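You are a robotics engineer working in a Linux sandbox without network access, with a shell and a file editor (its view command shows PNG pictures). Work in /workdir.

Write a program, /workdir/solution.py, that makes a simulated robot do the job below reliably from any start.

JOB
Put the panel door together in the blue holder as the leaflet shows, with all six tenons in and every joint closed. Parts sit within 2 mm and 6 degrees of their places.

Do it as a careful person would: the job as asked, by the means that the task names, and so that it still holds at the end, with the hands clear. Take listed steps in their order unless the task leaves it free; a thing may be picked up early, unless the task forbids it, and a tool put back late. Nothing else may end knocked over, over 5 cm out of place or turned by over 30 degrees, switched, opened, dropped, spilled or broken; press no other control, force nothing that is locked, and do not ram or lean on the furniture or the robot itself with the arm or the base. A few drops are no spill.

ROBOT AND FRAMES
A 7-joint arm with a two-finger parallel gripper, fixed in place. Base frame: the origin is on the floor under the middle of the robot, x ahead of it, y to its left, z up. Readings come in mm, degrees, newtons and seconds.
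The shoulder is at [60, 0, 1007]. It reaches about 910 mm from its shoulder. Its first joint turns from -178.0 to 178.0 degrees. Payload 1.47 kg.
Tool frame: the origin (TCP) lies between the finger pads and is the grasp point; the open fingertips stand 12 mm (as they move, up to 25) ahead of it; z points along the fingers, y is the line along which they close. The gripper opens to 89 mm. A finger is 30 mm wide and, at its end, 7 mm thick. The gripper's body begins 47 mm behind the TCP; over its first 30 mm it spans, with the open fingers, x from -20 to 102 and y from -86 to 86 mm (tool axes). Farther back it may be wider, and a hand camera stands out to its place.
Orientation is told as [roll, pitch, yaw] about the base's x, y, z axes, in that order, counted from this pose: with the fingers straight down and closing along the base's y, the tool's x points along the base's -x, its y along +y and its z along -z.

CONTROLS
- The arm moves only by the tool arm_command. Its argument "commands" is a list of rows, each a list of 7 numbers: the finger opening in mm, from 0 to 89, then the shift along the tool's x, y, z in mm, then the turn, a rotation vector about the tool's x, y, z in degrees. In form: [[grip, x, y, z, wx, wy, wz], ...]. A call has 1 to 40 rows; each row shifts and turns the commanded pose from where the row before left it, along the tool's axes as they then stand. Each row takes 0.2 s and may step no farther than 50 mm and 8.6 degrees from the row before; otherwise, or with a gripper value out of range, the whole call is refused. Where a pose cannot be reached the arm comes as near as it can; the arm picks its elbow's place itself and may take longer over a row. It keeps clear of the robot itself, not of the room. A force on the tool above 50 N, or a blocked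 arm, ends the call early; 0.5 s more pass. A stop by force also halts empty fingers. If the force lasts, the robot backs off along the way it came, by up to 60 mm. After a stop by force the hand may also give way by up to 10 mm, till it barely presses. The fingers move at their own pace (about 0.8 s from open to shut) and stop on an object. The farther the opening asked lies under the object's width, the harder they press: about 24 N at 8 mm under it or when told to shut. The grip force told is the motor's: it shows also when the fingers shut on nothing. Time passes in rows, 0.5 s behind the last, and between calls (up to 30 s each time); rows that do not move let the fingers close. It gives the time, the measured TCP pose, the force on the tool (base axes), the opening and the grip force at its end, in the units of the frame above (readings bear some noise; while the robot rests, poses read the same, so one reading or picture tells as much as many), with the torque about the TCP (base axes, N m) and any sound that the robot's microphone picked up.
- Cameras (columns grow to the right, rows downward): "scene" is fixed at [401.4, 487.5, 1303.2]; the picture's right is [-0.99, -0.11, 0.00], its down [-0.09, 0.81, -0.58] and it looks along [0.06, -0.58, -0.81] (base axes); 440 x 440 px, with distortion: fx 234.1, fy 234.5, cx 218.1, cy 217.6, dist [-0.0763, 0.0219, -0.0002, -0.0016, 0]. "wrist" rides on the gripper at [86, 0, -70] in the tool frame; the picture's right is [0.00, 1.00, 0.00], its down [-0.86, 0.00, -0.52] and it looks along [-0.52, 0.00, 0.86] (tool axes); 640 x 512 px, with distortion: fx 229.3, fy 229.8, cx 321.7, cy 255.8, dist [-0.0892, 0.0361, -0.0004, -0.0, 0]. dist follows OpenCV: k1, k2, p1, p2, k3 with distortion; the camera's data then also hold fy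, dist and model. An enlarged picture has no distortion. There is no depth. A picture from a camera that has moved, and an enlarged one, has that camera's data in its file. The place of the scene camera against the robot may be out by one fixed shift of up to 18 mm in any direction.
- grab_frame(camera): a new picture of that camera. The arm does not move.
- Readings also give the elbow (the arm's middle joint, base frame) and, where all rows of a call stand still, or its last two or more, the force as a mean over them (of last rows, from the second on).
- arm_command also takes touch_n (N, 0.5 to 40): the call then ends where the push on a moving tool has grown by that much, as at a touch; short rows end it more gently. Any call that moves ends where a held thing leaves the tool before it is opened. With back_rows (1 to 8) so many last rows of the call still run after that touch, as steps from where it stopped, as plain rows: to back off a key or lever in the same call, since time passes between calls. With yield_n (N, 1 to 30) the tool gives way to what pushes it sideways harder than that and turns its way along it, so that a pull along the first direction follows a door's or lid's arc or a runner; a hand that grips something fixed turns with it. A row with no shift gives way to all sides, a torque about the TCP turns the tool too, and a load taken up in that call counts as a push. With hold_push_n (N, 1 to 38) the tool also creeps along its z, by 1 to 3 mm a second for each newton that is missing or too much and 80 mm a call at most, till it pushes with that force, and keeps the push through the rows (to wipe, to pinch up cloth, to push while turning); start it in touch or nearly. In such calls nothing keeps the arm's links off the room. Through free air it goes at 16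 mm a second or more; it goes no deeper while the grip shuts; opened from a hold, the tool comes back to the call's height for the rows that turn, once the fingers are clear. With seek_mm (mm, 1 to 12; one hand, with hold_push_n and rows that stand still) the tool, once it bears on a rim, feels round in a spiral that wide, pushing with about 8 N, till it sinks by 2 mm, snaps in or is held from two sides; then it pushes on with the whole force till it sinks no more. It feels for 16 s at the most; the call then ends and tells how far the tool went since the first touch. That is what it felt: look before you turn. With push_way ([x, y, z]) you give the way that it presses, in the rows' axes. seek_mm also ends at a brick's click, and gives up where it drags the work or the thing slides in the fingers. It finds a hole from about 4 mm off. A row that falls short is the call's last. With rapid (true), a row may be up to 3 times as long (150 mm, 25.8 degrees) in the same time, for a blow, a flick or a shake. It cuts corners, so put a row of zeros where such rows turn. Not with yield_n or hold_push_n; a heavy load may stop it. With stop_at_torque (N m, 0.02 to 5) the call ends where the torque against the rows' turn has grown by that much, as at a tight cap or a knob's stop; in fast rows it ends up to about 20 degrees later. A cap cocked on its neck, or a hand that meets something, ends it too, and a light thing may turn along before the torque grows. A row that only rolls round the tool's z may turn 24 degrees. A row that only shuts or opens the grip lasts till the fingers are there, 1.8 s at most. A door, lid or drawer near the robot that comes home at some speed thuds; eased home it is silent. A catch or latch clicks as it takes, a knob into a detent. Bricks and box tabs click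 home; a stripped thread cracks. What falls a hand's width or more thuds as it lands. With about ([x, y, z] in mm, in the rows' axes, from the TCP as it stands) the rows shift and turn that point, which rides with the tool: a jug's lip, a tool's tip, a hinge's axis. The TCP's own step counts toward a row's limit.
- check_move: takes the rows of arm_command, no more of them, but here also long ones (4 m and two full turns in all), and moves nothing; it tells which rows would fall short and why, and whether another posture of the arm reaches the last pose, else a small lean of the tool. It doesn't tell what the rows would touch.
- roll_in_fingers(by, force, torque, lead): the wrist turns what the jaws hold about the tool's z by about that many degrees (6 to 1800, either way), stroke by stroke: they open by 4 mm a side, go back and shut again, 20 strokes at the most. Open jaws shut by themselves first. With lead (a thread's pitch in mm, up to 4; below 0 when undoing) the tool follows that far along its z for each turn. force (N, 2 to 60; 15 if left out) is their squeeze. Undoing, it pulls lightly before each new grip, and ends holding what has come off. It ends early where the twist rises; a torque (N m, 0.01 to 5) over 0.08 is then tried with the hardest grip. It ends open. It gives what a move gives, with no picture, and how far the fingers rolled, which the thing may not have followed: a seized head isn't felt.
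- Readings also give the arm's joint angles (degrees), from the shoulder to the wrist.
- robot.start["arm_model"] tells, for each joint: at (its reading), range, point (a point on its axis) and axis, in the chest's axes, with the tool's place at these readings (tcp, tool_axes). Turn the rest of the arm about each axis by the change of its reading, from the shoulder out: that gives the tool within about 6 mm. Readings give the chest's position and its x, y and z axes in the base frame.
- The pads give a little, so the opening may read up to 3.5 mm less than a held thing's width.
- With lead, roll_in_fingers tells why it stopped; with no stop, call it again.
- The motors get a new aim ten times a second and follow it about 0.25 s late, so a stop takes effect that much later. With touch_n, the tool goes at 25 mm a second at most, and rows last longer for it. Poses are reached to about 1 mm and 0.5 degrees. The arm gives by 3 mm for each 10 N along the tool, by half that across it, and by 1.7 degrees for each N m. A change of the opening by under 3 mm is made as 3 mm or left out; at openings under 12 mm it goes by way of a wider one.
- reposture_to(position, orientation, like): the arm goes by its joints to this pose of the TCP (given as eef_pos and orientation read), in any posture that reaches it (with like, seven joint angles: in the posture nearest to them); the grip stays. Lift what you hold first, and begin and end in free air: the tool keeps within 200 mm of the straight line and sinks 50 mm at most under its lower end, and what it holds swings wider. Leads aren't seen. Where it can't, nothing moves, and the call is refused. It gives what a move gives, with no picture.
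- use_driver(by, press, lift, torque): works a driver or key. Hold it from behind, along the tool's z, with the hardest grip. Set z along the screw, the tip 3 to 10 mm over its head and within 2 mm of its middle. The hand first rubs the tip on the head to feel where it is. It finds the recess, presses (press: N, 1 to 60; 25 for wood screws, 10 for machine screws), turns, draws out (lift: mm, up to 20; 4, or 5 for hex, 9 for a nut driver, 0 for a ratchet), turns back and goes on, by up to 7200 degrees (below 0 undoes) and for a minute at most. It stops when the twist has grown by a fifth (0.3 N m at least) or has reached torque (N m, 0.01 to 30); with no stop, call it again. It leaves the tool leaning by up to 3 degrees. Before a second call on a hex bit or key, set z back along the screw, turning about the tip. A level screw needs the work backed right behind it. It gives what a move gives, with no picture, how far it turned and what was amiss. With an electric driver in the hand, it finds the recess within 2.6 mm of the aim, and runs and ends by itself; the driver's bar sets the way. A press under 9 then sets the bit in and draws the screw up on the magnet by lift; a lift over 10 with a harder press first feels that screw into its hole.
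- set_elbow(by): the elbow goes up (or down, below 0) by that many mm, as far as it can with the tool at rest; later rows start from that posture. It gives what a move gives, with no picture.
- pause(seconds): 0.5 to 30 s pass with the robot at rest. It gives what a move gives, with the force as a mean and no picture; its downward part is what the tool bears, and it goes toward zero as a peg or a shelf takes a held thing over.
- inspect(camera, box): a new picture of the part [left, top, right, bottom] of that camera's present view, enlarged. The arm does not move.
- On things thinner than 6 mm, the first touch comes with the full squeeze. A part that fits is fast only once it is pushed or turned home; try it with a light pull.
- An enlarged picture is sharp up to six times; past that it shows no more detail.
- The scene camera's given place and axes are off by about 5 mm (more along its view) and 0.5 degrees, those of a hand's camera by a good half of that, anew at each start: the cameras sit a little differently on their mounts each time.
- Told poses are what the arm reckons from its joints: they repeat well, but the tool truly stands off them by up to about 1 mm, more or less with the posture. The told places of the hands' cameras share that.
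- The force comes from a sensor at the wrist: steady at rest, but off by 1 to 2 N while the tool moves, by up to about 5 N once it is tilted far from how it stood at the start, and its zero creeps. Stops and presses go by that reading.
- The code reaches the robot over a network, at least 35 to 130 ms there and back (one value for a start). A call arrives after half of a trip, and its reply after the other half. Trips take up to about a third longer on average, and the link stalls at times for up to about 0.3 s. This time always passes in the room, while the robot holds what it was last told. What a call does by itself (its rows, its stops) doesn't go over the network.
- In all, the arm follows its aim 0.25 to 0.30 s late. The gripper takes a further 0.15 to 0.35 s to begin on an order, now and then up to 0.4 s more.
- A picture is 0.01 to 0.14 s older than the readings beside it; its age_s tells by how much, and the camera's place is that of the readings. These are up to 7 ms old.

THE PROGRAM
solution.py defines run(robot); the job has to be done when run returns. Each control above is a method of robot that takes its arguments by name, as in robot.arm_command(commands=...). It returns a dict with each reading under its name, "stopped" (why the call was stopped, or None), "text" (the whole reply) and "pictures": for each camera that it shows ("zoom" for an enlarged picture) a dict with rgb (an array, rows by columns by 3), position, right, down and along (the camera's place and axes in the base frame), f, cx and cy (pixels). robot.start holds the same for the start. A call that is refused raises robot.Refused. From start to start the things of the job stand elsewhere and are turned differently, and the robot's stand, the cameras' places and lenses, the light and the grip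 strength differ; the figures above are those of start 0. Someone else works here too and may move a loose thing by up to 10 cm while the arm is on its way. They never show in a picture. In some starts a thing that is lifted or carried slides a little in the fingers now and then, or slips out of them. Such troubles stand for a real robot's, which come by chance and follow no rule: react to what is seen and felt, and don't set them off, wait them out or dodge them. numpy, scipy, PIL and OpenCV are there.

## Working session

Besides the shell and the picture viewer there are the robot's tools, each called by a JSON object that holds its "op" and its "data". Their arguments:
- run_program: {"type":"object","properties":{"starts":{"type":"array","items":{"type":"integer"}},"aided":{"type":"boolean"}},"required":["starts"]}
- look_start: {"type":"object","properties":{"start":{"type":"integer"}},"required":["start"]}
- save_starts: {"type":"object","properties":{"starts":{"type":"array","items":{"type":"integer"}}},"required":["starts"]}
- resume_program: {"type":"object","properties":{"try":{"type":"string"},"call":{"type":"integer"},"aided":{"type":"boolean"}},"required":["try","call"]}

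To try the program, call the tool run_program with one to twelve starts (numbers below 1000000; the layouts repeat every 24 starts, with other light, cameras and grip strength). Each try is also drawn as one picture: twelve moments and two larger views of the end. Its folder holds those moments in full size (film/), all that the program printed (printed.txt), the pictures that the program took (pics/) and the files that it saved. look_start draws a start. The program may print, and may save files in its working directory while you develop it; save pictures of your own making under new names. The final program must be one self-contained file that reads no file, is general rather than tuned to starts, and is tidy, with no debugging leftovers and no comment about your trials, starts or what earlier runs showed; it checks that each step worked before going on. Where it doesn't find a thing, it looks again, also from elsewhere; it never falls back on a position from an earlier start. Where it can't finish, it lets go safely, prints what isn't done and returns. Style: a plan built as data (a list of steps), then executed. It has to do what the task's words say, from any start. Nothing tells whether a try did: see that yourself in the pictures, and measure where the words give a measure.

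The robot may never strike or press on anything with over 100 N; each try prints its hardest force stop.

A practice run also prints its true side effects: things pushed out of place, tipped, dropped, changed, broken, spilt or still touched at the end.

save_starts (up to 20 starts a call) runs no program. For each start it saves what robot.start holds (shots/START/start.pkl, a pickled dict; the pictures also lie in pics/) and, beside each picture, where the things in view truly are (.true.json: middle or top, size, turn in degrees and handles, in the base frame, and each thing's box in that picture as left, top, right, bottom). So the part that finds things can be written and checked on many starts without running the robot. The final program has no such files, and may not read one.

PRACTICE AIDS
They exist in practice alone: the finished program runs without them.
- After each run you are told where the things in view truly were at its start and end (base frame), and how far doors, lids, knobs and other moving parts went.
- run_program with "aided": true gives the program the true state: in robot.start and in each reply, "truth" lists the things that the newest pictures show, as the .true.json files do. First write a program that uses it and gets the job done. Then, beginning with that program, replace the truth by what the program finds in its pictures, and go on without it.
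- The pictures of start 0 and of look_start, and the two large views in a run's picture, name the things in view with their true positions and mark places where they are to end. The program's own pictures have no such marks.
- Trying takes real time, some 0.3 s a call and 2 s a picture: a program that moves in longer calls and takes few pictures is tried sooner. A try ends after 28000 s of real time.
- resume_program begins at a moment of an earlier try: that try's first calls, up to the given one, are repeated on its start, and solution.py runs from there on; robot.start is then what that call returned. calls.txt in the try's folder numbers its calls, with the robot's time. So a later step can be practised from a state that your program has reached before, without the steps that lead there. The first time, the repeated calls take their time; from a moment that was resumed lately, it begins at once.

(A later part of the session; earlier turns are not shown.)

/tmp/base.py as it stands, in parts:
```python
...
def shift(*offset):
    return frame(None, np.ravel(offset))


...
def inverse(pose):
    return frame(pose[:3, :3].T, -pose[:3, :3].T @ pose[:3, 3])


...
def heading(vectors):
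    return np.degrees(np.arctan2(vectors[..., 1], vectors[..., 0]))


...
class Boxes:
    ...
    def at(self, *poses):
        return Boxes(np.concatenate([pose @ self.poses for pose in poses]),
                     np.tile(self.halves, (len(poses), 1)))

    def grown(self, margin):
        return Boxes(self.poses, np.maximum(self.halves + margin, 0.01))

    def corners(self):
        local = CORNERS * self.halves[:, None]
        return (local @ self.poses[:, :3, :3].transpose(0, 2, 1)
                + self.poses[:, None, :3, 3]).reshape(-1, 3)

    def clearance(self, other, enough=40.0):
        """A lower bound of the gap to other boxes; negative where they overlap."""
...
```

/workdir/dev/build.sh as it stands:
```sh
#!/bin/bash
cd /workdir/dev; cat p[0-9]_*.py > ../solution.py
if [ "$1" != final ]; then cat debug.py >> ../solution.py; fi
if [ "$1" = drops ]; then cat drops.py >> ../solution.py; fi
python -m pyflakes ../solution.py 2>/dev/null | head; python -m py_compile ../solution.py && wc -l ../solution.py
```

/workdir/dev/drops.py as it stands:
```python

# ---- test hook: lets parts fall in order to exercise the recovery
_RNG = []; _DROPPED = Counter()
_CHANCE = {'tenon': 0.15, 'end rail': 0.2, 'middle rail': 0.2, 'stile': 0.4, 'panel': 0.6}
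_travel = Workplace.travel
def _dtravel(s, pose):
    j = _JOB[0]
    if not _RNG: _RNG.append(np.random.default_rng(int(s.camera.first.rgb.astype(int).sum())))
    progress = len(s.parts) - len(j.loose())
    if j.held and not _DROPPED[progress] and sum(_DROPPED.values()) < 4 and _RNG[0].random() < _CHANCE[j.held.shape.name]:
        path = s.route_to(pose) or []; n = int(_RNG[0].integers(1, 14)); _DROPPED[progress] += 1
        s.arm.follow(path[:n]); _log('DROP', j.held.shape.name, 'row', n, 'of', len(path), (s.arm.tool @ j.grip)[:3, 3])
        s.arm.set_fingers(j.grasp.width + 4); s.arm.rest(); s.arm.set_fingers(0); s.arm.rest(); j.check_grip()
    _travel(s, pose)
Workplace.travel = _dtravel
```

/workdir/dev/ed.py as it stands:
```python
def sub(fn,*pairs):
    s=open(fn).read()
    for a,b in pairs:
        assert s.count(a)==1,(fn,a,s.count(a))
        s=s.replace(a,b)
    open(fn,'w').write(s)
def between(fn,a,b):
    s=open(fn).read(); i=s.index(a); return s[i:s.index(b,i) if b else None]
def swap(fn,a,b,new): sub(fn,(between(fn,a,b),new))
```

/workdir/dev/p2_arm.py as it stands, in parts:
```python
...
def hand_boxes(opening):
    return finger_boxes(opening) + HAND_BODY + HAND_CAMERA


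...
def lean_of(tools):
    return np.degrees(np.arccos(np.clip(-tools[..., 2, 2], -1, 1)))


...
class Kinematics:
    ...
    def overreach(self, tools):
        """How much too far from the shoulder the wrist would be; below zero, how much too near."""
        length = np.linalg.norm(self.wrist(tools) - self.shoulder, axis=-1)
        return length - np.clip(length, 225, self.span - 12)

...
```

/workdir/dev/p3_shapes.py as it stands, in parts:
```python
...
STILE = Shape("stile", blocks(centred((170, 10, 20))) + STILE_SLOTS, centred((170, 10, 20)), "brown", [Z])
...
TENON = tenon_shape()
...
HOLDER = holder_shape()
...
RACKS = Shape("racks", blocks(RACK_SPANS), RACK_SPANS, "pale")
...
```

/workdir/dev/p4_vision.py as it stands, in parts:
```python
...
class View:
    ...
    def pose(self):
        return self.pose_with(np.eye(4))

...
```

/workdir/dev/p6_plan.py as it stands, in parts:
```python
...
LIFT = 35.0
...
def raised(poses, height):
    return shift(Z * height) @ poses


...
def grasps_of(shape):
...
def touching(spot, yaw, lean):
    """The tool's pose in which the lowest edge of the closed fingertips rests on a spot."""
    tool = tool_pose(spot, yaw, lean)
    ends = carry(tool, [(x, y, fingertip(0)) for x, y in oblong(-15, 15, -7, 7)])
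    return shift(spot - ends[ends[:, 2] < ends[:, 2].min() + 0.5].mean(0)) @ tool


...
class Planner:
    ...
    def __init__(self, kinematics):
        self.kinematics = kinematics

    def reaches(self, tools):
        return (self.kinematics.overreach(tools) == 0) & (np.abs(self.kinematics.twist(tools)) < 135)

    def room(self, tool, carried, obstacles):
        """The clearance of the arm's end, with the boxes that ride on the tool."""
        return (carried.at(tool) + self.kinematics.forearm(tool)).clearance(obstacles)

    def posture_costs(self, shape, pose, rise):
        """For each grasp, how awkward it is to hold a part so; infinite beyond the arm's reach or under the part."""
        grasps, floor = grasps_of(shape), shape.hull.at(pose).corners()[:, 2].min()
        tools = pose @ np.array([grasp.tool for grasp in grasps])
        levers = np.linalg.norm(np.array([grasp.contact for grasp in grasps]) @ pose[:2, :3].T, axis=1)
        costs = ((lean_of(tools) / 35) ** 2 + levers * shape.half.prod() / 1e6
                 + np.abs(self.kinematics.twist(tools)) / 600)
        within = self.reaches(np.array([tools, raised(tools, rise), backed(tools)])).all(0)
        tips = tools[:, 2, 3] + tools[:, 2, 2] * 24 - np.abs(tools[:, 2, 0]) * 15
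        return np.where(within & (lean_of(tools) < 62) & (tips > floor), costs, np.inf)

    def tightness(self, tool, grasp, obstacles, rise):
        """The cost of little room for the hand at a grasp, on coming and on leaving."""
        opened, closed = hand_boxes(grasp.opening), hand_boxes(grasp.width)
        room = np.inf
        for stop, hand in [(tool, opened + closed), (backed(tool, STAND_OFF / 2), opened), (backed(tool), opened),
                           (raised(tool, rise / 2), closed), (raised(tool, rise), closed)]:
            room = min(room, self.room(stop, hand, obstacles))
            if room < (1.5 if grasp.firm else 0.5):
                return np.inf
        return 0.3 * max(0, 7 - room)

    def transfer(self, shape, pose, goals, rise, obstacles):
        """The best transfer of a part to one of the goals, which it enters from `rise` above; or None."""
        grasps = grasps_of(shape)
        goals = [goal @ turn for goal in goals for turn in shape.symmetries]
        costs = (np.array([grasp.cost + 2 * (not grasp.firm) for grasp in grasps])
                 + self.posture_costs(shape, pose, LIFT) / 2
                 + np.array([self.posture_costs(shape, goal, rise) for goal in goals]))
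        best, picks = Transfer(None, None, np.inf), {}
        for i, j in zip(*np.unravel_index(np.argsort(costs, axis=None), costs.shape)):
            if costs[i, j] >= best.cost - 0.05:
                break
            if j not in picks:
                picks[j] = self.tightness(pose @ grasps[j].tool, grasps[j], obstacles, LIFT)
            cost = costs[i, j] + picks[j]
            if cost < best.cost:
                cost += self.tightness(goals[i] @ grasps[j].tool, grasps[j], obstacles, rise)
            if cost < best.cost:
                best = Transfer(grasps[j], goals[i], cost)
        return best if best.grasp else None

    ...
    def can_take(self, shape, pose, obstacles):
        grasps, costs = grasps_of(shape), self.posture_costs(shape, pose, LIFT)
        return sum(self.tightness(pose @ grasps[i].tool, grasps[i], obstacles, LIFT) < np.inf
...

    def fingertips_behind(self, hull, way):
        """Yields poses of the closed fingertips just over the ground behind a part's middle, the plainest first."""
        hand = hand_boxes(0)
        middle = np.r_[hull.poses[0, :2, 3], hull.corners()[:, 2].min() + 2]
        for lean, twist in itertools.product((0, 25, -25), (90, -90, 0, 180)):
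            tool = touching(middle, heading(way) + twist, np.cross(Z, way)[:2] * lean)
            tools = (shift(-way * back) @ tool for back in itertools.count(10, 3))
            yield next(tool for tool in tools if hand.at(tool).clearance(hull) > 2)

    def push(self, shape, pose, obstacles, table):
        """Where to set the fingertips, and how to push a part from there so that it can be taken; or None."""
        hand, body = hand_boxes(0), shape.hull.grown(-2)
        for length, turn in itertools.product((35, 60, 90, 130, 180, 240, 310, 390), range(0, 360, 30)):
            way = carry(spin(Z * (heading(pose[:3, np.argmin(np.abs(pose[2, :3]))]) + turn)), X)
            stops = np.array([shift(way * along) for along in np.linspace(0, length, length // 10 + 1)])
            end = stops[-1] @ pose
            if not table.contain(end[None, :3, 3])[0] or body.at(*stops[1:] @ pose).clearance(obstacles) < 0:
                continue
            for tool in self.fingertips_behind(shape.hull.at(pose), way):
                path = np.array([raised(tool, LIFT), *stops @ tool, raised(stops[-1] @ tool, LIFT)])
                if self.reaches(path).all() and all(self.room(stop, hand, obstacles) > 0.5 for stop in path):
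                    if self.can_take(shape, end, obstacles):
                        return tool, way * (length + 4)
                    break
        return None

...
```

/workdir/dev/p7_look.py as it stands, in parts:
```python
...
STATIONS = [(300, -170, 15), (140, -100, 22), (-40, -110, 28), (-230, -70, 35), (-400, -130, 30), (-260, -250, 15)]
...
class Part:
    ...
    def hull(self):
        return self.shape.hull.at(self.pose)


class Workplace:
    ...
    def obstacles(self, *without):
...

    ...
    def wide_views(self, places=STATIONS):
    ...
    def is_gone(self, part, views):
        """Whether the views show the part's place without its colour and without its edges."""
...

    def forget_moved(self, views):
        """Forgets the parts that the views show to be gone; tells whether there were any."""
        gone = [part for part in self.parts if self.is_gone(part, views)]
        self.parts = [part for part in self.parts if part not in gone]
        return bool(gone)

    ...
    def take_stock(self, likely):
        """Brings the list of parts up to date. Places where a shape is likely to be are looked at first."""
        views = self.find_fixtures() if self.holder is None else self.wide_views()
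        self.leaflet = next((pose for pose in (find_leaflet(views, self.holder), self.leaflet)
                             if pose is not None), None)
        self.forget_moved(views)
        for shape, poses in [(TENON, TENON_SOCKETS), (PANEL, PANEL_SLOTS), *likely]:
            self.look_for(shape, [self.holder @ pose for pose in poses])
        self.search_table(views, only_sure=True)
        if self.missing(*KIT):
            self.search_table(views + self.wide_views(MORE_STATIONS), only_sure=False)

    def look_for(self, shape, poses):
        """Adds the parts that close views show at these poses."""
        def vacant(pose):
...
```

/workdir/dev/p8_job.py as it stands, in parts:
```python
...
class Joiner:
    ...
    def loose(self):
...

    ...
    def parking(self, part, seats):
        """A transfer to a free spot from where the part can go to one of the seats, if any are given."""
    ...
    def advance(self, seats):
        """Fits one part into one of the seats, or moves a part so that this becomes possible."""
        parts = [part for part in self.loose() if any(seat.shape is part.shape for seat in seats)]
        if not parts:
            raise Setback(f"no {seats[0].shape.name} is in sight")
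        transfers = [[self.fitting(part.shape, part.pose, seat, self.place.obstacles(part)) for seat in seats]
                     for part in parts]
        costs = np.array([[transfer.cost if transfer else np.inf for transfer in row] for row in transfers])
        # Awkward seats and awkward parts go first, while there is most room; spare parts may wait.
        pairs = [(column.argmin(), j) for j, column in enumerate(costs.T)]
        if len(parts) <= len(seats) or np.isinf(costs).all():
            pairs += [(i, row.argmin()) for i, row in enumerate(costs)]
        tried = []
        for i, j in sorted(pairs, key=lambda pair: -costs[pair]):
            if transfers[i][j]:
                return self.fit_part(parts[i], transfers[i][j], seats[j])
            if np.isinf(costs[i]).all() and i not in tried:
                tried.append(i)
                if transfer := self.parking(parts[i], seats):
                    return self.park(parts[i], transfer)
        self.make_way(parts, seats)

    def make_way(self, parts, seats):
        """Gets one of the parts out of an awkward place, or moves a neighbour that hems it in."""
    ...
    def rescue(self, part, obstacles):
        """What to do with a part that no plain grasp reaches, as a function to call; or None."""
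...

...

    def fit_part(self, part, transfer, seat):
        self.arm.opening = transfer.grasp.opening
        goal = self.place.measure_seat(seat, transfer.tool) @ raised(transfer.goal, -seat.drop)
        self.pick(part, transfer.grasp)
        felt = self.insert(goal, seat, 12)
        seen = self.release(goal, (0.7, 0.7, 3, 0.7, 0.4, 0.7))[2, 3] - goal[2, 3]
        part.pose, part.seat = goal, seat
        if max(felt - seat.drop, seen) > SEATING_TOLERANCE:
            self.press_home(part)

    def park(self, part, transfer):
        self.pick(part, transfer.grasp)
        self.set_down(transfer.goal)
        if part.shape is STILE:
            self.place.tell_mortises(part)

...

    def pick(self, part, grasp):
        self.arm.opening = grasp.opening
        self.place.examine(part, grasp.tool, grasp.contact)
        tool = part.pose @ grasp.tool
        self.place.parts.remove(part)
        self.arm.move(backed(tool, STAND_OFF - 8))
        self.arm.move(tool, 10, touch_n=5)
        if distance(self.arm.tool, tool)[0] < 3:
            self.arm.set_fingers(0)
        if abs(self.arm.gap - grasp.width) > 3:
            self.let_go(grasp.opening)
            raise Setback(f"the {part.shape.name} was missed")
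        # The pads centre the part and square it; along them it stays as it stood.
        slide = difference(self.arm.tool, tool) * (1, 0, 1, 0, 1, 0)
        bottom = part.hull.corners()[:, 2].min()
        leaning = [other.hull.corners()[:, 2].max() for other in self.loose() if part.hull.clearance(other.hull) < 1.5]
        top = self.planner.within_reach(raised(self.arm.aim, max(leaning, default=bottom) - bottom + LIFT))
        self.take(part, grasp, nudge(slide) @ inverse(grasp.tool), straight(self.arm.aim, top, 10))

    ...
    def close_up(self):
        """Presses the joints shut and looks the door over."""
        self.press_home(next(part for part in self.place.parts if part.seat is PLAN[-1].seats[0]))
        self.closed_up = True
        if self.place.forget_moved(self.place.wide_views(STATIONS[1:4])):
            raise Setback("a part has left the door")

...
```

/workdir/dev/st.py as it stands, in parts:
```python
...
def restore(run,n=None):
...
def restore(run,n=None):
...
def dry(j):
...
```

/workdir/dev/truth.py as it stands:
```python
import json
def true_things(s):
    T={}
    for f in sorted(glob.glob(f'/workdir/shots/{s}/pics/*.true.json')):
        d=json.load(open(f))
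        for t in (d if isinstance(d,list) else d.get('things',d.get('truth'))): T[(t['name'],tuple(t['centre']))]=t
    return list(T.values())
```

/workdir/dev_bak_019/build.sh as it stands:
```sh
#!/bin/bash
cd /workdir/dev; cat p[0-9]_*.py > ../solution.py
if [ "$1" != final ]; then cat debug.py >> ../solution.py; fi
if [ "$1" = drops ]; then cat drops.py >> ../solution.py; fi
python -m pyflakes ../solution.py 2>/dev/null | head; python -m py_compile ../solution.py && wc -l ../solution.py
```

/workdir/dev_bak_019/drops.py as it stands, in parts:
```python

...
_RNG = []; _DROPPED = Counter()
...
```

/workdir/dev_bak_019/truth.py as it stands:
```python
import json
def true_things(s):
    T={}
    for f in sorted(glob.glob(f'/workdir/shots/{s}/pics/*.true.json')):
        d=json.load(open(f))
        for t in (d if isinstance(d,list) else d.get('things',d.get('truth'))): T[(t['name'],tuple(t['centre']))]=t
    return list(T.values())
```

```bash
cd /workdir/dev; export PYTHONPATH=.:$PYTHONPATH; python - <<'E'
from ed import *
sub('p7_look.py',
('''    def forget_moved(self, views):
        """Forgets the parts that the views show to be gone; tells whether there were any."""
        gone = [part for part in self.parts if self.is_gone(part, views)]
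''','''    def forget_moved(self, parts, views):
        """Forgets those of the parts that the views show to be gone; tells whether there were any."""
        gone = [part for part in parts if self.is_gone(part, views)]
'''),
('''        self.forget_moved(views)
        for shape, poses''','''        # A fitted tenon may be hidden by a part that has fallen onto it, so it is judged last.
        tenons = [part for part in self.parts if part.seat and part.shape is TENON]
        self.forget_moved([part for part in self.parts if part not in tenons], views)
        for shape, poses'''),
('''only_sure=False)

''','''only_sure=False)
        self.forget_moved(tenons, views)

'''))
sub('p8_job.py',
('self.place.forget_moved(self.place.wide_views(STATIONS[1:4]))','self.place.forget_moved(self.place.parts, self.place.wide_views(STATIONS[1:4]))'),
('''        # Awkward seats and awkward parts go first, while there is most room; spare parts may wait.
        pairs = [(column.argmin(), j) for j, column in enumerate(costs.T)]
        if len(parts) <= len(seats) or np.isinf(costs).all():
            pairs += [(i, row.argmin()) for i, row in enumerate(costs)]
        tried = []
        for i, j in sorted(pairs, key=lambda pair: -costs[pair]):
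            if transfers[i][j]:
                return self.fit_part(parts[i], transfers[i][j], seats[j])
            if np.isinf(costs[i]).all() and i not in tried:
                tried.append(i)
                if transfer := self.parking(parts[i], seats):
                    return self.park(parts[i], transfer)
        self.make_way(parts, seats)
''','''        # Awkward parts and awkward seats go first, while there is most room; spare parts that stand upright may wait.
        for_parts = [(i, row.argmin()) for i, row in enumerate(costs)]
        for_seats = [(column.argmin(), j) for j, column in enumerate(costs.T) if np.isfinite(column).any()]
        urgent = [(i, j) for i, j in for_parts if len(parts) <= len(seats) or abs(parts[i].pose[2, 2]) < 0.9]
        for i, j in dict.fromkeys(sorted(urgent + for_seats, key=lambda pair: -costs[pair]) + for_parts):
            if transfers[i][j]:
                return self.fit_part(parts[i], transfers[i][j], seats[j])
            if transfer := self.parking(parts[i], seats):
                return self.park(parts[i], transfer)
        self.make_way(parts, seats)
'''),
('''    def fit_part(self, part, transfer, seat):
        self.arm.opening = transfer.grasp.opening
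''','''    def prepare(self, part, grasp):
        self.arm.opening = grasp.opening
        self.planner.tried.append(part.pose @ grasp.tool)

    def fit_part(self, part, transfer, seat):
        self.prepare(part, transfer.grasp)
'''),
('''    def park(self, part, transfer):
''','''    def park(self, part, transfer):
        self.prepare(part, transfer.grasp)
'''),
('''    def pick(self, part, grasp):
        self.arm.opening = grasp.opening
''','''    def pick(self, part, grasp):
'''))
sub('p6_plan.py',
('''        self.kinematics = kinematics

    def reaches''','''        self.kinematics = kinematics
        self.tried = []

    def reaches'''),
('''        costs = ((lean_of(tools) / 35) ** 2 + levers * shape.half.prod() / 1e6
                 + np.abs(self.kinematics.twist(tools)) / 600)
''','''        costs = ((lean_of(tools) / 35) ** 2 + levers * shape.half.prod() / 1e6
                 + np.abs(self.kinematics.twist(tools)) / 600)
'''),
('''                 + self.posture_costs(shape, pose, LIFT) / 2
''','''                 + self.posture_costs(shape, pose, LIFT) / 2 + self.attempts(shape, pose)
'''),
('''    def tightness(self''','''    def attempts(self, shape, pose):
        """For each grasp, how often one like it has been tried on a part that is still there."""
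        tools = pose @ np.array([grasp.tool for grasp in grasps_of(shape)])
        return sum(np.abs((tools - tried) * (50, 50, 50, 1)).max((1, 2)) < 15 for tried in self.tried)

    def tightness(self'''),
('''        """Yields poses of the closed fingertips just over the ground behind a part's middle, the plainest first."""
        hand = hand_boxes(0)
        middle = np.r_[hull.poses[0, :2, 3], hull.corners()[:, 2].min() + 2]
        for lean, twist in itertools.product((0, 25, -25), (90, -90, 0, 180)):
            tool = touching(middle, heading(way) + twist, np.cross(Z, way)[:2] * lean)
''','''        """Yields poses of the closed fingertips close behind a part's middle, the lowest and plainest first."""
        hand, middle = hand_boxes(0), hull.poses[0, :3, 3]
        heights = np.arange(hull.corners()[:, 2].min() + 2, middle[2] + 5, 10)[:2]
        for height, lean, twist in itertools.product(heights, (0, 25, -25, 45, -45), (90, -90, 0, 180)):
            tool = touching(np.r_[middle[:2], height], heading(way) + twist, np.cross(Z, way)[:2] * lean)
'''))
E
./build.sh; cat > /tmp/x.py <<'E'
from st import *
for run,n in (('027_start98',645),('027_start98',80),('027_start99',307),('027_start99',241),('027_start96',407),('021_start91',318)):
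    j=restore(run,n); print(run,n); t0=time.time(); dry(j); print(time.time()-t0)
E
python /tmp/x.py
```

```text
2154 ../solution.py
027_start98 645
   no stile can be taken as it lies 5s
5.264693260192871
027_start98 80
  PARK stile 20.0 45.0 45.0 [ 355.92 -259.98  918.36] [1. 0. 0.] 3.2
2.433661460876465
027_start99 307
  PUSH middle rail 45.0 [-62.87  11.98   0.  ]
2.6329710483551025
027_start99 241
  FIT end rail 20.0 15.0 15.0 [ -1.32   0.   -48.36] 0.6
2.1159555912017822
027_start96 407
  FIT panel 6.0 45.0 45.0 [14.83  0.   58.06] 3.7
0.6935067176818848
021_start91 318
  PUSH panel 0.0 [  0.12 244.     0.  ]
2.036020517349243
```

```bash
cd /workdir/dev; export PYTHONPATH=.:$PYTHONPATH; cat > /tmp/x.py <<'E'
from st import *
j=restore('027_start98',645); p=j.loose()[0]; P=j.planner; obs=j.place.obstacles(p); H=j.place.holder
way=-H[:3,1]; hand=hand_boxes(0)
for tool in P.fingertips_behind(p.hull,way):
    print((inverse(H)@tool)[:3,3].round(), (inverse(H)@tool)[:3,2].round(1), round(P.kinematics.twist(tool)), P.reaches(tool), P.reaches(shift(way*60)@tool), round(P.room(tool,hand,obs),1), round(P.room(raised(tool,LIFT),hand,obs),1), round(P.kinematics.overreach(tool)))
for L in (20,35,60,90):
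    end=shift(way*L)@p.pose; print(L,P.can_take(STILE,end,obs), STILE.hull.grown(-2).at(end).clearance(obs))
print(len(RACKS.solid.poses)); c=RACKS.solid.corners().reshape(-1,8,3); print(np.c_[c.min(1),c.max(1)])
c=HOLDER.solid.corners().reshape(-1,8,3); print(np.c_[c.min(1),c.max(1)])
E
python /tmp/x.py
```

```text
[ -0. -32.  16.] [-0.  0. -1.] 92 True True -28.6 -28.5 0
[ -0. -32.  16.] [-0.  0. -1.] -88 True True -28.6 -28.5 0
[ -0. -29.  16.] [-0.  0. -1.] 2 True True -17.5 -17.4 0
[ -0. -29.  16.] [-0.  0. -1.] -178 False False -17.5 -17.4 0
[ -0. -36.  17.] [-0.   0.4 -0.9] 93 True True -24.6 -24.5 0
[ -0. -36.  17.] [-0.   0.4 -0.9] -87 True True -24.6 -24.5 0
[ -0. -35.  21.] [-0.   0.4 -0.9] 3 True True -21.4 -15.7 0
[ -0. -35.  21.] [-0.   0.4 -0.9] -177 False False -8.0 0.2 0
[ -0. -28.  17.] [-0.  -0.4 -0.9] 92 True True -50.3 -41.2 0
[ -0. -28.  17.] [-0.  -0.4 -0.9] -88 True True -50.3 -41.2 0
[ -0. -20.  21.] [-0.  -0.4 -0.9] 2 True True -29.9 -30.0 0
[ -0. -20.  21.] [-0.  -0.4 -0.9] -178 False False -29.9 -30.0 0
[-0. 49. 14.] [-0.   0.7 -0.7] 92 True True -40.0 -39.9 0
[-0. 49. 14.] [-0.   0.7 -0.7] -88 True True -40.0 -39.9 0
[ -0. -33.  20.] [-0.   0.7 -0.7] 2 True False -8.0 -5.9 0
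[ -0. -33.  20.] [-0.   0.7 -0.7] -178 False False -8.0 -5.9 0
[ -0. -23.  14.] [-0.  -0.7 -0.7] 92 True True -34.2 -34.3 0
[ -0. -23.  14.] [-0.  -0.7 -0.7] -88 True True -34.2 -34.3 0
[ -0. -19.  20.] [-0.  -0.7 -0.7] 2 True True -22.3 -20.5 0
[ -0. -19.  20.] [-0.  -0.7 -0.7] -178 False False -26.6 -20.5 0
[ -0. -38.  26.] [-0.  0. -1.] 93 True True -27.6 -27.7 0
[ -0. -38.  26.] [-0.  0. -1.] -87 True True -27.6 -27.7 0
[ -0. -29.  26.] [-0.  0. -1.] 2 True True -17.5 -17.4 0
[ -0. -29.  26.] [-0.  0. -1.] -178 False False -17.5 -17.4 0
[ -0. -39.  27.] [-0.   0.4 -0.9] 93 True True -21.6 -21.5 0
[ -0. -39.  27.] [-0.   0.4 -0.9] -87 True True -21.6 -21.5 0
[ -0. -38.  31.] [-0.   0.4 -0.9] 3 True True -24.4 -15.2 0
[ -0. -38.  31.] [-0.   0.4 -0.9] -177 False False 2.3 3.2 0
[ -0. -28.  27.] [-0.  -0.4 -0.9] 92 True True -50.3 -43.3 0
[ -0. -28.  27.] [-0.  -0.4 -0.9] -88 True True -50.3 -43.3 0
[ -0. -29.  31.] [-0.  -0.4 -0.9] 2 True True -38.9 -32.1 0
[ -0. -29.  31.] [-0.  -0.4 -0.9] -178 False False -38.9 -32.1 0
[ -0. -41.  24.] [-0.   0.7 -0.7] 93 True False 2.0 2.3 0
[ -0. -41.  24.] [-0.   0.7 -0.7] -87 True False 2.0 2.3 0
[ -0. -42.  30.] [-0.   0.7 -0.7] 3 True False 1.6 3.2 0
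[ -0. -42.  30.] [-0.   0.7 -0.7] -177 False False 2.0 3.2 0
[ -0. -23.  24.] [-0.  -0.7 -0.7] 92 True True -34.3 -34.4 0
[ -0. -23.  24.] [-0.  -0.7 -0.7] -88 True True -34.3 -34.4 0
[ -0. -31.  30.] [-0.  -0.7 -0.7] 2 True True -29.6 -25.5 0
[ -0. -31.  30.] [-0.  -0.7 -0.7] -178 False False -26.6 -25.5 0
20 True 2.0011382356449214
35 True 2.001138235644916
60 True 2.0011382356449445
90 True 2.001138235644934
4
[[-332.  -86.  -10. -268.   86.   10.]
 [-357. -201.  -10. -213. -114.    2.]
 [ 250. -150.  -10.  270.    4.   12.]
 [ 330. -150.  -10.  350.    4.   12.]]
[[-185.   -40.   -10.   185.    40.     0. ]
 [ 170.7  -18.     0.   180.5   18.    14. ]
 [  90.    10.7    0.   150.    18.5   17.5]
 [  90.   -18.5    0.   150.   -10.7   17.5]
 [-180.5  -18.     0.  -170.7   18.    14. ]
 [-150.    10.7    0.   -90.    18.5   17.5]
 [-150.   -18.5    0.   -90.   -10.7   17.5]]
```

```bash
cd /workdir/dev; export PYTHONPATH=.:$PYTHONPATH; python - <<'E'
from ed import *
sub('p8_job.py',
('''        # Awkward parts and awkward seats go first, while there is most room; spare parts that stand upright may wait.
''','''        # Awkward parts and awkward seats go first, while there is most room; spare parts that stand upright may wait.
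        spare = len(parts) > len(seats)
        fallen = [spare and abs(part.pose[2, 2]) < 0.9 for part in parts]
'''),
('''if len(parts) <= len(seats) or abs(parts[i].pose[2, 2]) < 0.9]''','''if fallen[i] or not spare]'''),
('''                return self.park(parts[i], transfer)
        self.make_way''','''                return self.park(parts[i], transfer)
            if fallen[i] and (rescue := self.rescue(parts[i], self.place.obstacles(parts[i]))):
                return rescue()
        self.make_way'''))
sub('p6_plan.py',
('(0, 25, -25, 45, -45), (90','(0, 20, -20, 35, -35, 45, -45), (90'),
('(35, 60, 90, 130, 180, 240, 310, 390)','(20, 35, 60, 90, 130, 180, 240, 310, 390)'))
E
./build.sh; cat > /tmp/x.py <<'E'
from st import *
for run,n in (('027_start98',645),('027_start98',80),('027_start99',307),('027_start99',241),('027_start96',407),('021_start91',318),('027_start96',80),('027_start96',210),('027_start99',180)):
    j=restore(run,n); print(run,n); t0=time.time(); dry(j); print(time.time()-t0)
E
python /tmp/x.py; cat t8.py; cat t14.py
```

```text
2158 ../solution.py
027_start98 645
   no stile can be taken as it lies 9s
8.502638339996338
027_start98 80
  PUSH stile 0.0 [-11.73  20.94   0.  ]
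1.1187894344329834
027_start99 307
  PUSH middle rail 45.0 [-62.87  11.98   0.  ]
4.079651117324829
027_start99 241
  FIT end rail 20.0 15.0 15.0 [ -1.32   0.   -48.36] 0.6
2.4371445178985596
027_start96 407
  FIT panel 6.0 45.0 45.0 [14.83  0.   58.06] 3.7
0.6688389778137207
021_start91 318
  PUSH panel 0.0 [  0.12 244.     0.  ]
1.712449550628662
027_start96 80
  PARK stile 40.0 44.0 45.0 [ 766.73 -198.46  918.48] [-1.  0. -0.] 5.8
0.6411020755767822
027_start96 210
  FIT tenon 20.0 11.0 45.0 [  0.    -2.06 -16.13] 8.5
1.2158007621765137
027_start99 180
  FIT tenon 8.0 0.0 0.0 [ 0.  0. 12.] 0.5
1.0622870922088623
exec(open('/workdir/dev/off.py').read()); exec(open('truth.py').read())
M=pickle.load(open('mounts2.pkl','rb'))
class R:
    class Refused(Exception): pass
def tpose(t,s):
    c=t['centre']; n=t['name']
    if 'stile' in n: return STILE,shift(c)@spin(Z*t['yaw'])@spin(X*t['tilt'])
    if 'tenon' in n: return TENON,shift(c)@spin(Z*t['yaw'])
    if 'panel' in n: return PANEL,shift(c)@spin(Z*t['yaw'])@spin(X*2.4)
    sh=END_RAIL if 'end' in n else MIDDLE_RAIL
    if t['tilt']<5: return sh,shift(c[0],c[1],t['foot_top_z'][0]+62.5)@spin(Z*t['yaw'])
    if c[2]==750: return sh,shift(c)@spin(Z*t['yaw'])@spin(X*90)
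    return sh,shift(c)@spin(Z*t['yaw'])@spin(Y*t['tilt'])
def desc(j,part,tr):
    k=j.arm.kinematics; a=part.pose@tr.grasp.tool; b=tr.tool
    qa,qb=k.elbow_up(a),k.elbow_up(b)
    bad=''.join('!IK' for q,p in ((qa,a),(qb,b)) if distance(k.forward(q)[0],p)[0]>1)
    return '%s%s w%d l%d/%d t%d/%d c%.1f%s'%(part.shape.name[:3],tr.grasp.contact.round().astype(int)[::2],tr.grasp.width,lean_of(a)+.5,lean_of(b)+.5,k.twist(a),k.twist(b),tr.cost,bad)
for s in [int(a) for a in sys.argv[1:]] or range(24):
    r=R(); r.start=pickle.load(open(f'/workdir/shots/{s}/start.pkl','rb')); j=Joiner(r); W=j.place; T=true_things(s); t0=time.time()
    up=[t for t in T if 'stile' in t['name'] and t['tilt']>90][0]['centre']
    W.holder=shift(up[0]+170,up[1],759)@spin(Z*-90)
    W.leaflet=M[s][2] if s in M else W.holder@shift(-40,150,-19)
    W.parts=[Part(*tpose(t,s)) for t in T if any(k in t['name'] for k in ('stile','tenon','panel','rail'))]
    log=[]; j.arm.aim=W.stations()[0]; j.arm.gap=j.arm.opening=30
    def go(p,load):
        W.load=load; path=W.route_to(p)
        if path is None: log.append('NOROUTE')
        j.arm.aim=p
    def move(part,tr,rise,seat):
        d=desc(j,part,tr)
        if tr.cost>1.2 or '!' in d or not seat: log.append(('' if seat else 'PARK ')+d)
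        j.arm.gap=j.arm.opening=tr.grasp.opening
        t=part.pose@tr.grasp.tool; go(backed(t),Boxes()); W.parts.remove(part); j.arm.aim=raised(t,LIFT); j.arm.gap=tr.grasp.width; j.arm.opening=0
        go(W.planner.within_reach(raised(tr.tool,rise)),part.shape.hull.at(inverse(tr.grasp.tool))); j.arm.aim=backed(tr.tool); W.parts.append(Part(part.shape,raised(tr.goal,-seat.drop if seat else 0),seat))
    j.fit_part=lambda part,tr,seat:move(part,tr,seat.depth+HOVER-seat.drop,seat)
    j.park=lambda part,tr:move(part,tr,LIFT,None)
    try:
        for it in range(20):
            seats=next(filter(None,map(j.open_seats,PLAN)),None)
            if not seats: break
            j.advance(seats)
        else: log.append('LOOP')
    except Setback as e: log.append('FAIL '+str(e))
    print(s,'%.0fs'%(time.time()-t0),' | '.join(log),flush=True)
from st import *
for a in sys.argv[1:]:
    run,n=a.split(':'); j=restore(run,int(n)); t0=time.time()
    for k in range(3):
        done=[]
        dry(j)
        break
    print(a,'%.0fs'%(time.time()-t0))
```

```bash
cd /workdir/dev; export PYTHONPATH=.:$PYTHONPATH; (timeout 570 python t8.py $(seq 0 11) > /tmp/a.txt 2>&1 &  timeout 570 python t8.py $(seq 12 23) > /tmp/b.txt 2>&1; wait); cat /tmp/a.txt /tmp/b.txt | sed 's/| //g' | awk '{n=gsub(/PARK/,"PARK"); f=($0 ~ /FAIL|LOOP|NOROUTE|!IK|Error/); print $1,$2,"parks",n,(f?$0:"ok")}'
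```

```text
0 23s parks 1 ok
1 18s parks 1 ok
2 22s parks 0 ok
3 17s parks 0 ok
4 14s parks 0 ok
5 20s parks 1 ok
6 19s parks 1 ok
7 19s parks 1 ok
8 15s parks 0 ok
9 19s parks 0 ok
10 12s parks 0 ok
11 14s parks 0 ok
12 23s parks 0 ok
13 11s parks 0 ok
14 15s parks 0 ok
15 14s parks 0 ok
16 14s parks 0 ok
17 20s parks 0 ok
18 18s parks 0 ok
19 20s parks 0 ok
20 21s parks 0 ok
21 15s parks 0 ok
22 14s parks 0 ok
23 11s parks 0 ok
```

```bash
cd /workdir/dev; ./build.sh drops; rm -rf ../dev_bak_028; mkdir ../dev_bak_028; cp p*.py debug.py drops.py ../dev_bak_028/
```

```text
2173 ../solution.py
```

{"op": "run_program", "data": {"starts": [98,99,100,102,103,104,105,106], "aided": true}}

```text
start 98: the program ran to its end; ended at 1110 s after 513 calls; force stops 0; side effects: none; picture: runs/028_start98/film.png
truly, at the start (base frame, mm): door stile middle [440.0, -65.0, 769.0], turned -90.0 degrees; door stile middle [385.0, -20.0, 769.0], turned -90.0 degrees; end rail middle [638.0, 6.0, 811.0], turned 88.0 degrees; middle rail middle [645.0, 218.0, 811.0], turned 13.0 degrees; end rail middle [531.0, 336.0, 811.0], turned -112.0 degrees; loose tenon middle [370.0, 315.0, 767.0], turned -90.0 degrees; loose tenon middle [370.0, 265.0, 767.0], turned -90.0 degrees; loose tenon middle [370.0, 215.0, 767.0], turned -90.0 degrees; loose tenon middle [425.0, 315.0, 767.0], turned -90.0 degrees; loose tenon middle [425.0, 265.0, 767.0], turned -90.0 degrees; loose tenon middle [425.0, 215.0, 767.0], turned -90.0 degrees; door panel middle [432.0, -320.0, 818.0], turned -90.0 degrees; door panel middle [532.0, -320.0, 818.0], turned -90.0 degrees
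truly, at the end (base frame, mm): door stile middle [555.0, -20.0, 779.0], turned -90.0 degrees; door stile middle [556.0, -20.0, 944.0], turned -90.0 degrees; end rail middle [555.0, -170.0, 861.0], turned 90.0 degrees; middle rail middle [555.0, -20.0, 861.0], turned -89.0 degrees; end rail middle [556.0, 130.0, 861.0], turned -90.0 degrees; door panel middle [555.0, 56.0, 861.0], turned 90.0 degrees; door panel middle [555.0, -94.0, 861.0], turned 90.0 degrees; door holder middle [555.0, -20.0, 763.0], turned -90.0 degrees; door parts board middle [495.0, -20.0, 755.0], turned -90.0 degrees
Setback: the panel slipped out of the fingers.
Setback: no panel is in sight.
Setback: the tenon slipped out of the fingers.
The door is put together.

start 99: the program ran to its end; ended at 747 s after 375 calls; force stops 0; side effects: none; picture: runs/028_start99/film.png
truly, at the start (base frame, mm): door stile middle [510.0, 30.0, 769.0], turned -90.0 degrees; door stile middle [435.0, 30.0, 769.0], turned -90.0 degrees; end rail middle [561.0, 450.0, 802.0], turned 127.0 degrees; middle rail middle [724.0, 386.0, 802.0], turned -87.0 degrees; end rail middle [670.0, 417.0, 811.0], turned 75.0 degrees; loose tenon middle [420.0, 365.0, 767.0], turned -90.0 degrees; loose tenon middle [420.0, 315.0, 767.0], turned -90.0 degrees; loose tenon middle [420.0, 265.0, 767.0], turned -90.0 degrees; loose tenon middle [475.0, 365.0, 767.0], turned -90.0 degrees; loose tenon middle [475.0, 315.0, 767.0], turned -90.0 degrees; loose tenon middle [475.0, 265.0, 767.0], turned -90.0 degrees; door panel middle [482.0, -270.0, 818.0], turned -90.0 degrees; door panel middle [582.0, -270.0, 818.0], turned -90.0 degrees
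truly, at the end (base frame, mm): door stile middle [606.0, 29.0, 779.0], turned -90.0 degrees; door stile middle [606.0, 29.0, 944.0], turned -90.0 degrees; end rail middle [606.0, 179.0, 861.0], turned -90.0 degrees; middle rail middle [606.0, 29.0, 861.0], turned -90.0 degrees; end rail middle [606.0, -121.0, 861.0], turned 90.0 degrees; door panel middle [606.0, -46.0, 861.0], turned -90.0 degrees; door panel middle [606.0, 104.0, 861.0], turned 90.0 degrees; door parts board middle [545.0, 30.0, 755.0], turned -90.0 degrees; door holder middle [605.0, 30.0, 763.0], turned -90.0 degrees
Setback: the panel slipped out of the fingers.
The door is put together.

start 100: the program ran to its end; ended at 679 s after 322 calls; force stops 0; side effects: none; picture: runs/028_start100/film.png
truly, at the start (base frame, mm): door stile middle [467.0, 220.0, 769.0], turned -96.0 degrees; door stile middle [385.0, 180.0, 769.0], turned -90.0 degrees; end rail middle [338.0, 372.0, 811.0], turned 19.0 degrees; middle rail middle [639.0, 432.0, 811.0], turned -15.0 degrees; end rail middle [530.0, 401.0, 811.0], turned 65.0 degrees; loose tenon middle [370.0, 515.0, 767.0], turned -90.0 degrees; loose tenon middle [370.0, 465.0, 767.0], turned -90.0 degrees; loose tenon middle [370.0, 415.0, 767.0], turned -90.0 degrees; loose tenon middle [425.0, 515.0, 767.0], turned -90.0 degrees; loose tenon middle [425.0, 465.0, 767.0], turned -90.0 degrees; loose tenon middle [425.0, 415.0, 767.0], turned -90.0 degrees; door panel middle [432.0, -120.0, 818.0], turned -90.0 degrees; door panel middle [532.0, -120.0, 818.0], turned -90.0 degrees; door parts board middle [495.0, 180.0, 755.0], turned -90.0 degrees; door holder middle [555.0, 180.0, 763.0], turned -90.0 degrees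; door leaflet middle [796.0, 249.0, 873.0], turned -92.0 degrees
truly, at the end (base frame, mm): door stile middle [555.0, 180.0, 779.0], turned -90.0 degrees; door stile middle [385.0, 180.0, 769.0], turned -90.0 degrees; end rail middle [338.0, 372.0, 811.0], turned 19.0 degrees; middle rail middle [676.0, 338.0, 797.0], turned 4.0 degrees; end rail middle [530.0, 401.0, 811.0], turned 65.0 degrees; loose tenon middle [555.0, 30.0, 799.0], turned -89.0 degrees; loose tenon middle [555.0, 180.0, 799.0], turned -90.0 degrees; loose tenon middle [370.0, 415.0, 767.0], turned -90.0 degrees; loose tenon middle [556.0, 330.0, 799.0], turned -91.0 degrees; loose tenon middle [425.0, 465.0, 767.0], turned -90.0 degrees; loose tenon middle [425.0, 415.0, 767.0], turned -90.0 degrees; door panel middle [432.0, -120.0, 818.0], turned -90.0 degrees; door panel middle [532.0, -120.0, 818.0], turned -90.0 degrees
Setback: the arm was stopped on its way (stopped in row 10: the held thing left the tool; the commanded pose is now the measured one).
Setback: the middle rail slipped out of the fingers.
Setback: there is no room for a close look.
Setback: there is no room for a close look.
Setback: there is no room for a close look.
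Setback: there is no room for a close look.
Setback: there is no room for a close look.
Setback: there is no room for a close look.
Setback: there is no room for a close look.
Not done: three rails onto the tenons, grooves inward.
Not done: two panels down the grooves.
Not done: three tenons into the rails.
Not done: upper stile onto the tenons.
Not done: closing the joints.

start 102: the program ran to its end; ended at 2157 s after 735 calls; force stops 0; side effects: none; picture: runs/028_start102/film.png
truly, at the start (base frame, mm): door stile middle [560.0, 30.0, 769.0], turned -90.0 degrees; door stile middle [485.0, 30.0, 769.0], turned -90.0 degrees; end rail middle [482.0, 457.0, 802.0], turned -116.0 degrees; middle rail middle [756.0, 380.0, 811.0], turned 98.0 degrees; end rail middle [832.0, 313.0, 750.0], turned 90.0 degrees; loose tenon middle [470.0, 365.0, 767.0], turned -90.0 degrees; loose tenon middle [470.0, 315.0, 767.0], turned -90.0 degrees; loose tenon middle [470.0, 265.0, 767.0], turned -90.0 degrees; loose tenon middle [525.0, 365.0, 767.0], turned -90.0 degrees; loose tenon middle [525.0, 315.0, 767.0], turned -90.0 degrees; loose tenon middle [525.0, 265.0, 767.0], turned -90.0 degrees; door panel middle [532.0, -270.0, 818.0], turned -90.0 degrees; door panel middle [633.0, -270.0, 818.0], turned -90.0 degrees; door parts board middle [595.0, 30.0, 755.0], turned -90.0 degrees
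truly, at the end (base frame, mm): door stile middle [655.0, 30.0, 779.0], turned -90.0 degrees; door stile middle [485.0, 30.0, 769.0], turned -90.0 degrees; end rail middle [656.0, 181.0, 861.0], turned -90.0 degrees; middle rail middle [655.0, 38.0, 863.0], turned 83.0 degrees; end rail middle [656.0, -125.0, 862.0], turned 91.0 degrees; loose tenon middle [470.0, 365.0, 767.0], turned -90.0 degrees; loose tenon middle [523.0, 365.0, 767.0], turned -90.0 degrees; loose tenon middle [525.0, 265.0, 767.0], turned -90.0 degrees; door panel middle [653.0, -50.0, 876.0], turned -88.0 degrees; door panel middle [633.0, -270.0, 818.0], turned -90.0 degrees; door holder middle [655.0, 30.0, 763.0], turned -90.0 degrees; door parts board middle [595.0, 30.0, 755.0], turned -90.0 degrees
Setback: the stile slipped out of the fingers.
Setback: the tenon slipped out of the fingers.
Setback: the panel slipped out of the fingers.
Setback: no tenon can be taken as it lies.
Setback: no tenon can be taken as it lies.
Setback: no tenon can be taken as it lies.
Setback: no tenon can be taken as it lies.
Setback: no tenon can be taken as it lies.
Setback: no tenon can be taken as it lies.
Setback: no tenon can be taken as it lies.
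Setback: no tenon can be taken as it lies.
Not done: three tenons into the lower stile.
Not done: three rails onto the tenons, grooves inward.
Not done: two panels down the grooves.
Not done: three tenons into the rails.
Not done: upper stile onto the tenons.
Not done: closing the joints.

start 103: the program ran to its end; ended at 1244 s after 589 calls; force stops 0; side effects: none; picture: runs/028_start103/film.png
truly, at the start (base frame, mm): door stile middle [560.0, 80.0, 769.0], turned -90.0 degrees; door stile middle [485.0, 80.0, 769.0], turned -90.0 degrees; end rail middle [425.0, 498.0, 802.0], turned 64.0 degrees; middle rail middle [712.0, 298.0, 811.0], turned 10.0 degrees; end rail middle [850.0, 340.0, 750.0], turned 77.0 degrees; loose tenon middle [470.0, 415.0, 767.0], turned -90.0 degrees; loose tenon middle [470.0, 365.0, 767.0], turned -90.0 degrees; loose tenon middle [470.0, 315.0, 767.0], turned -90.0 degrees; loose tenon middle [525.0, 415.0, 767.0], turned -90.0 degrees; loose tenon middle [525.0, 365.0, 767.0], turned -90.0 degrees; loose tenon middle [525.0, 315.0, 767.0], turned -90.0 degrees; door panel middle [532.0, -220.0, 818.0], turned -90.0 degrees; door panel middle [632.0, -220.0, 818.0], turned -90.0 degrees; door parts board middle [595.0, 80.0, 755.0], turned -90.0 degrees; door holder middle [655.0, 80.0, 763.0], turned -90.0 degrees
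truly, at the end (base frame, mm): door stile middle [656.0, 79.0, 779.0], turned -90.0 degrees; door stile middle [656.0, 79.0, 944.0], turned -90.0 degrees; end rail middle [656.0, 229.0, 861.0], turned -90.0 degrees; middle rail middle [655.0, 79.0, 861.0], turned 90.0 degrees; end rail middle [656.0, -71.0, 861.0], turned 89.0 degrees; door panel middle [656.0, 153.0, 861.0], turned -90.0 degrees; door panel middle [656.0, 4.0, 861.0], turned 90.0 degrees; door parts board middle [595.0, 80.0, 755.0], turned -90.0 degrees; door holder middle [655.0, 80.0, 763.0], turned -90.0 degrees
Setback: the panel slipped out of the fingers.
Setback: the panel slipped out of the fingers.
The door is put together.

start 104: the program ran to its end; ended at 1035 s after 490 calls; force stops 0; side effects: none; picture: runs/028_start104/film.png
truly, at the start (base frame, mm): door stile middle [610.0, 80.0, 769.0], turned -90.0 degrees; door stile middle [535.0, 80.0, 769.0], turned -90.0 degrees; end rail middle [787.0, 130.0, 811.0], turned -148.0 degrees; middle rail middle [752.0, 318.0, 811.0], turned 58.0 degrees; end rail middle [738.0, 437.0, 811.0], turned 13.0 degrees; loose tenon middle [520.0, 415.0, 767.0], turned -90.0 degrees; loose tenon middle [520.0, 365.0, 767.0], turned -90.0 degrees; loose tenon middle [520.0, 315.0, 767.0], turned -90.0 degrees; loose tenon middle [575.0, 415.0, 767.0], turned -90.0 degrees; loose tenon middle [575.0, 365.0, 767.0], turned -90.0 degrees; loose tenon middle [575.0, 315.0, 767.0], turned -90.0 degrees; door panel middle [582.0, -220.0, 818.0], turned -90.0 degrees; door panel middle [682.0, -220.0, 818.0], turned -90.0 degrees; door parts board middle [645.0, 80.0, 755.0], turned -90.0 degrees
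truly, at the end (base frame, mm): door stile middle [705.0, 79.0, 779.0], turned -90.0 degrees; door stile middle [706.0, 79.0, 944.0], turned -90.0 degrees; end rail middle [705.0, 229.0, 861.0], turned -88.0 degrees; middle rail middle [706.0, 79.0, 861.0], turned 89.0 degrees; end rail middle [705.0, -71.0, 861.0], turned 90.0 degrees; door panel middle [706.0, 154.0, 861.0], turned 90.0 degrees; door panel middle [705.0, 5.0, 861.0], turned -90.0 degrees; door parts board middle [645.0, 80.0, 755.0], turned -90.0 degrees; door holder middle [705.0, 80.0, 763.0], turned -90.0 degrees
Setback: the panel slipped out of the fingers.
Setback: the tenon slipped out of the fingers.
Setback: the stile slipped out of the fingers.
The door is put together.

start 105: the program ran to its end; ended at 1192 s after 535 calls; force stops 0; side effects: none; picture: runs/028_start105/film.png
truly, at the start (base frame, mm): door stile middle [560.0, -20.0, 769.0], turned -90.0 degrees; door stile middle [485.0, -20.0, 769.0], turned -90.0 degrees; end rail middle [590.0, 201.0, 811.0], turned -123.0 degrees; middle rail middle [687.0, 360.0, 811.0], turned 161.0 degrees; end rail middle [744.0, 333.0, 811.0], turned 78.0 degrees; loose tenon middle [470.0, 315.0, 767.0], turned -90.0 degrees; loose tenon middle [470.0, 265.0, 767.0], turned -90.0 degrees; loose tenon middle [470.0, 215.0, 767.0], turned -90.0 degrees; loose tenon middle [525.0, 315.0, 767.0], turned -90.0 degrees; loose tenon middle [525.0, 265.0, 767.0], turned -90.0 degrees; loose tenon middle [525.0, 215.0, 767.0], turned -90.0 degrees; door panel middle [532.0, -320.0, 818.0], turned -90.0 degrees; door panel middle [632.0, -320.0, 818.0], turned -90.0 degrees
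truly, at the end (base frame, mm): door stile middle [655.0, -20.0, 779.0], turned -90.0 degrees; door stile middle [655.0, -20.0, 944.0], turned -90.0 degrees; end rail middle [655.0, -170.0, 861.0], turned 90.0 degrees; middle rail middle [655.0, -20.0, 861.0], turned 90.0 degrees; end rail middle [655.0, 129.0, 861.0], turned -90.0 degrees; door panel middle [655.0, -95.0, 861.0], turned 90.0 degrees; door panel middle [655.0, 55.0, 861.0], turned 90.0 degrees; door holder middle [655.0, -20.0, 763.0], turned -90.0 degrees; door parts board middle [595.0, -20.0, 755.0], turned -90.0 degrees; door leaflet middle [903.0, -112.0, 873.0], turned -94.0 degrees
Setback: the stile slipped out of the fingers.
Setback: the tenon slipped out of the fingers.
Setback: the middle rail slipped out of the fingers.
Setback: the panel slipped out of the fingers.
The door is put together.

start 106: the program ran to its end; ended at 1380 s after 649 calls; force stops 0; side effects: none; picture: runs/028_start106/film.png
truly, at the start (base frame, mm): door stile middle [460.0, 130.0, 769.0], turned -90.0 degrees; door stile middle [385.0, 130.0, 769.0], turned -90.0 degrees; end rail middle [468.0, 357.0, 811.0], turned 112.0 degrees; middle rail middle [601.0, 368.0, 811.0], turned -136.0 degrees; end rail middle [630.0, 476.0, 811.0], turned 7.0 degrees; loose tenon middle [370.0, 465.0, 767.0], turned -90.0 degrees; loose tenon middle [370.0, 415.0, 767.0], turned -90.0 degrees; loose tenon middle [370.0, 365.0, 767.0], turned -90.0 degrees; loose tenon middle [425.0, 465.0, 767.0], turned -90.0 degrees; loose tenon middle [425.0, 415.0, 767.0], turned -90.0 degrees; loose tenon middle [425.0, 365.0, 767.0], turned -90.0 degrees; door panel middle [432.0, -170.0, 818.0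], turned -90.0 degrees; door panel middle [533.0, -170.0, 818.0], turned -90.0 degrees; door parts board middle [495.0, 130.0, 755.0], turned -90.0 degrees; door holder middle [555.0, 130.0, 763.0], turned -90.0 degrees
truly, at the end (base frame, mm): door stile middle [555.0, 130.0, 779.0], turned -90.0 degrees; door stile middle [555.0, 130.0, 944.0], turned -90.0 degrees; end rail middle [555.0, 280.0, 861.0], turned -90.0 degrees; middle rail middle [555.0, 130.0, 862.0], turned -90.0 degrees; end rail middle [555.0, -19.0, 861.0], turned 88.0 degrees; door panel middle [555.0, 55.0, 861.0], turned 90.0 degrees; door panel middle [555.0, 204.0, 861.0], turned -90.0 degrees; door parts board middle [495.0, 130.0, 755.0], turned -90.0 degrees; door holder middle [555.0, 130.0, 763.0], turned -90.0 degrees
Setback: the stile is not where it was.
Setback: the tenon slipped out of the fingers.
Setback: the end rail slipped out of the fingers.
Setback: the panel slipped out of the fingers.
Setback: it found no way there; nothing moved.
Setback: it found no way there; nothing moved.
The door is put together.
```

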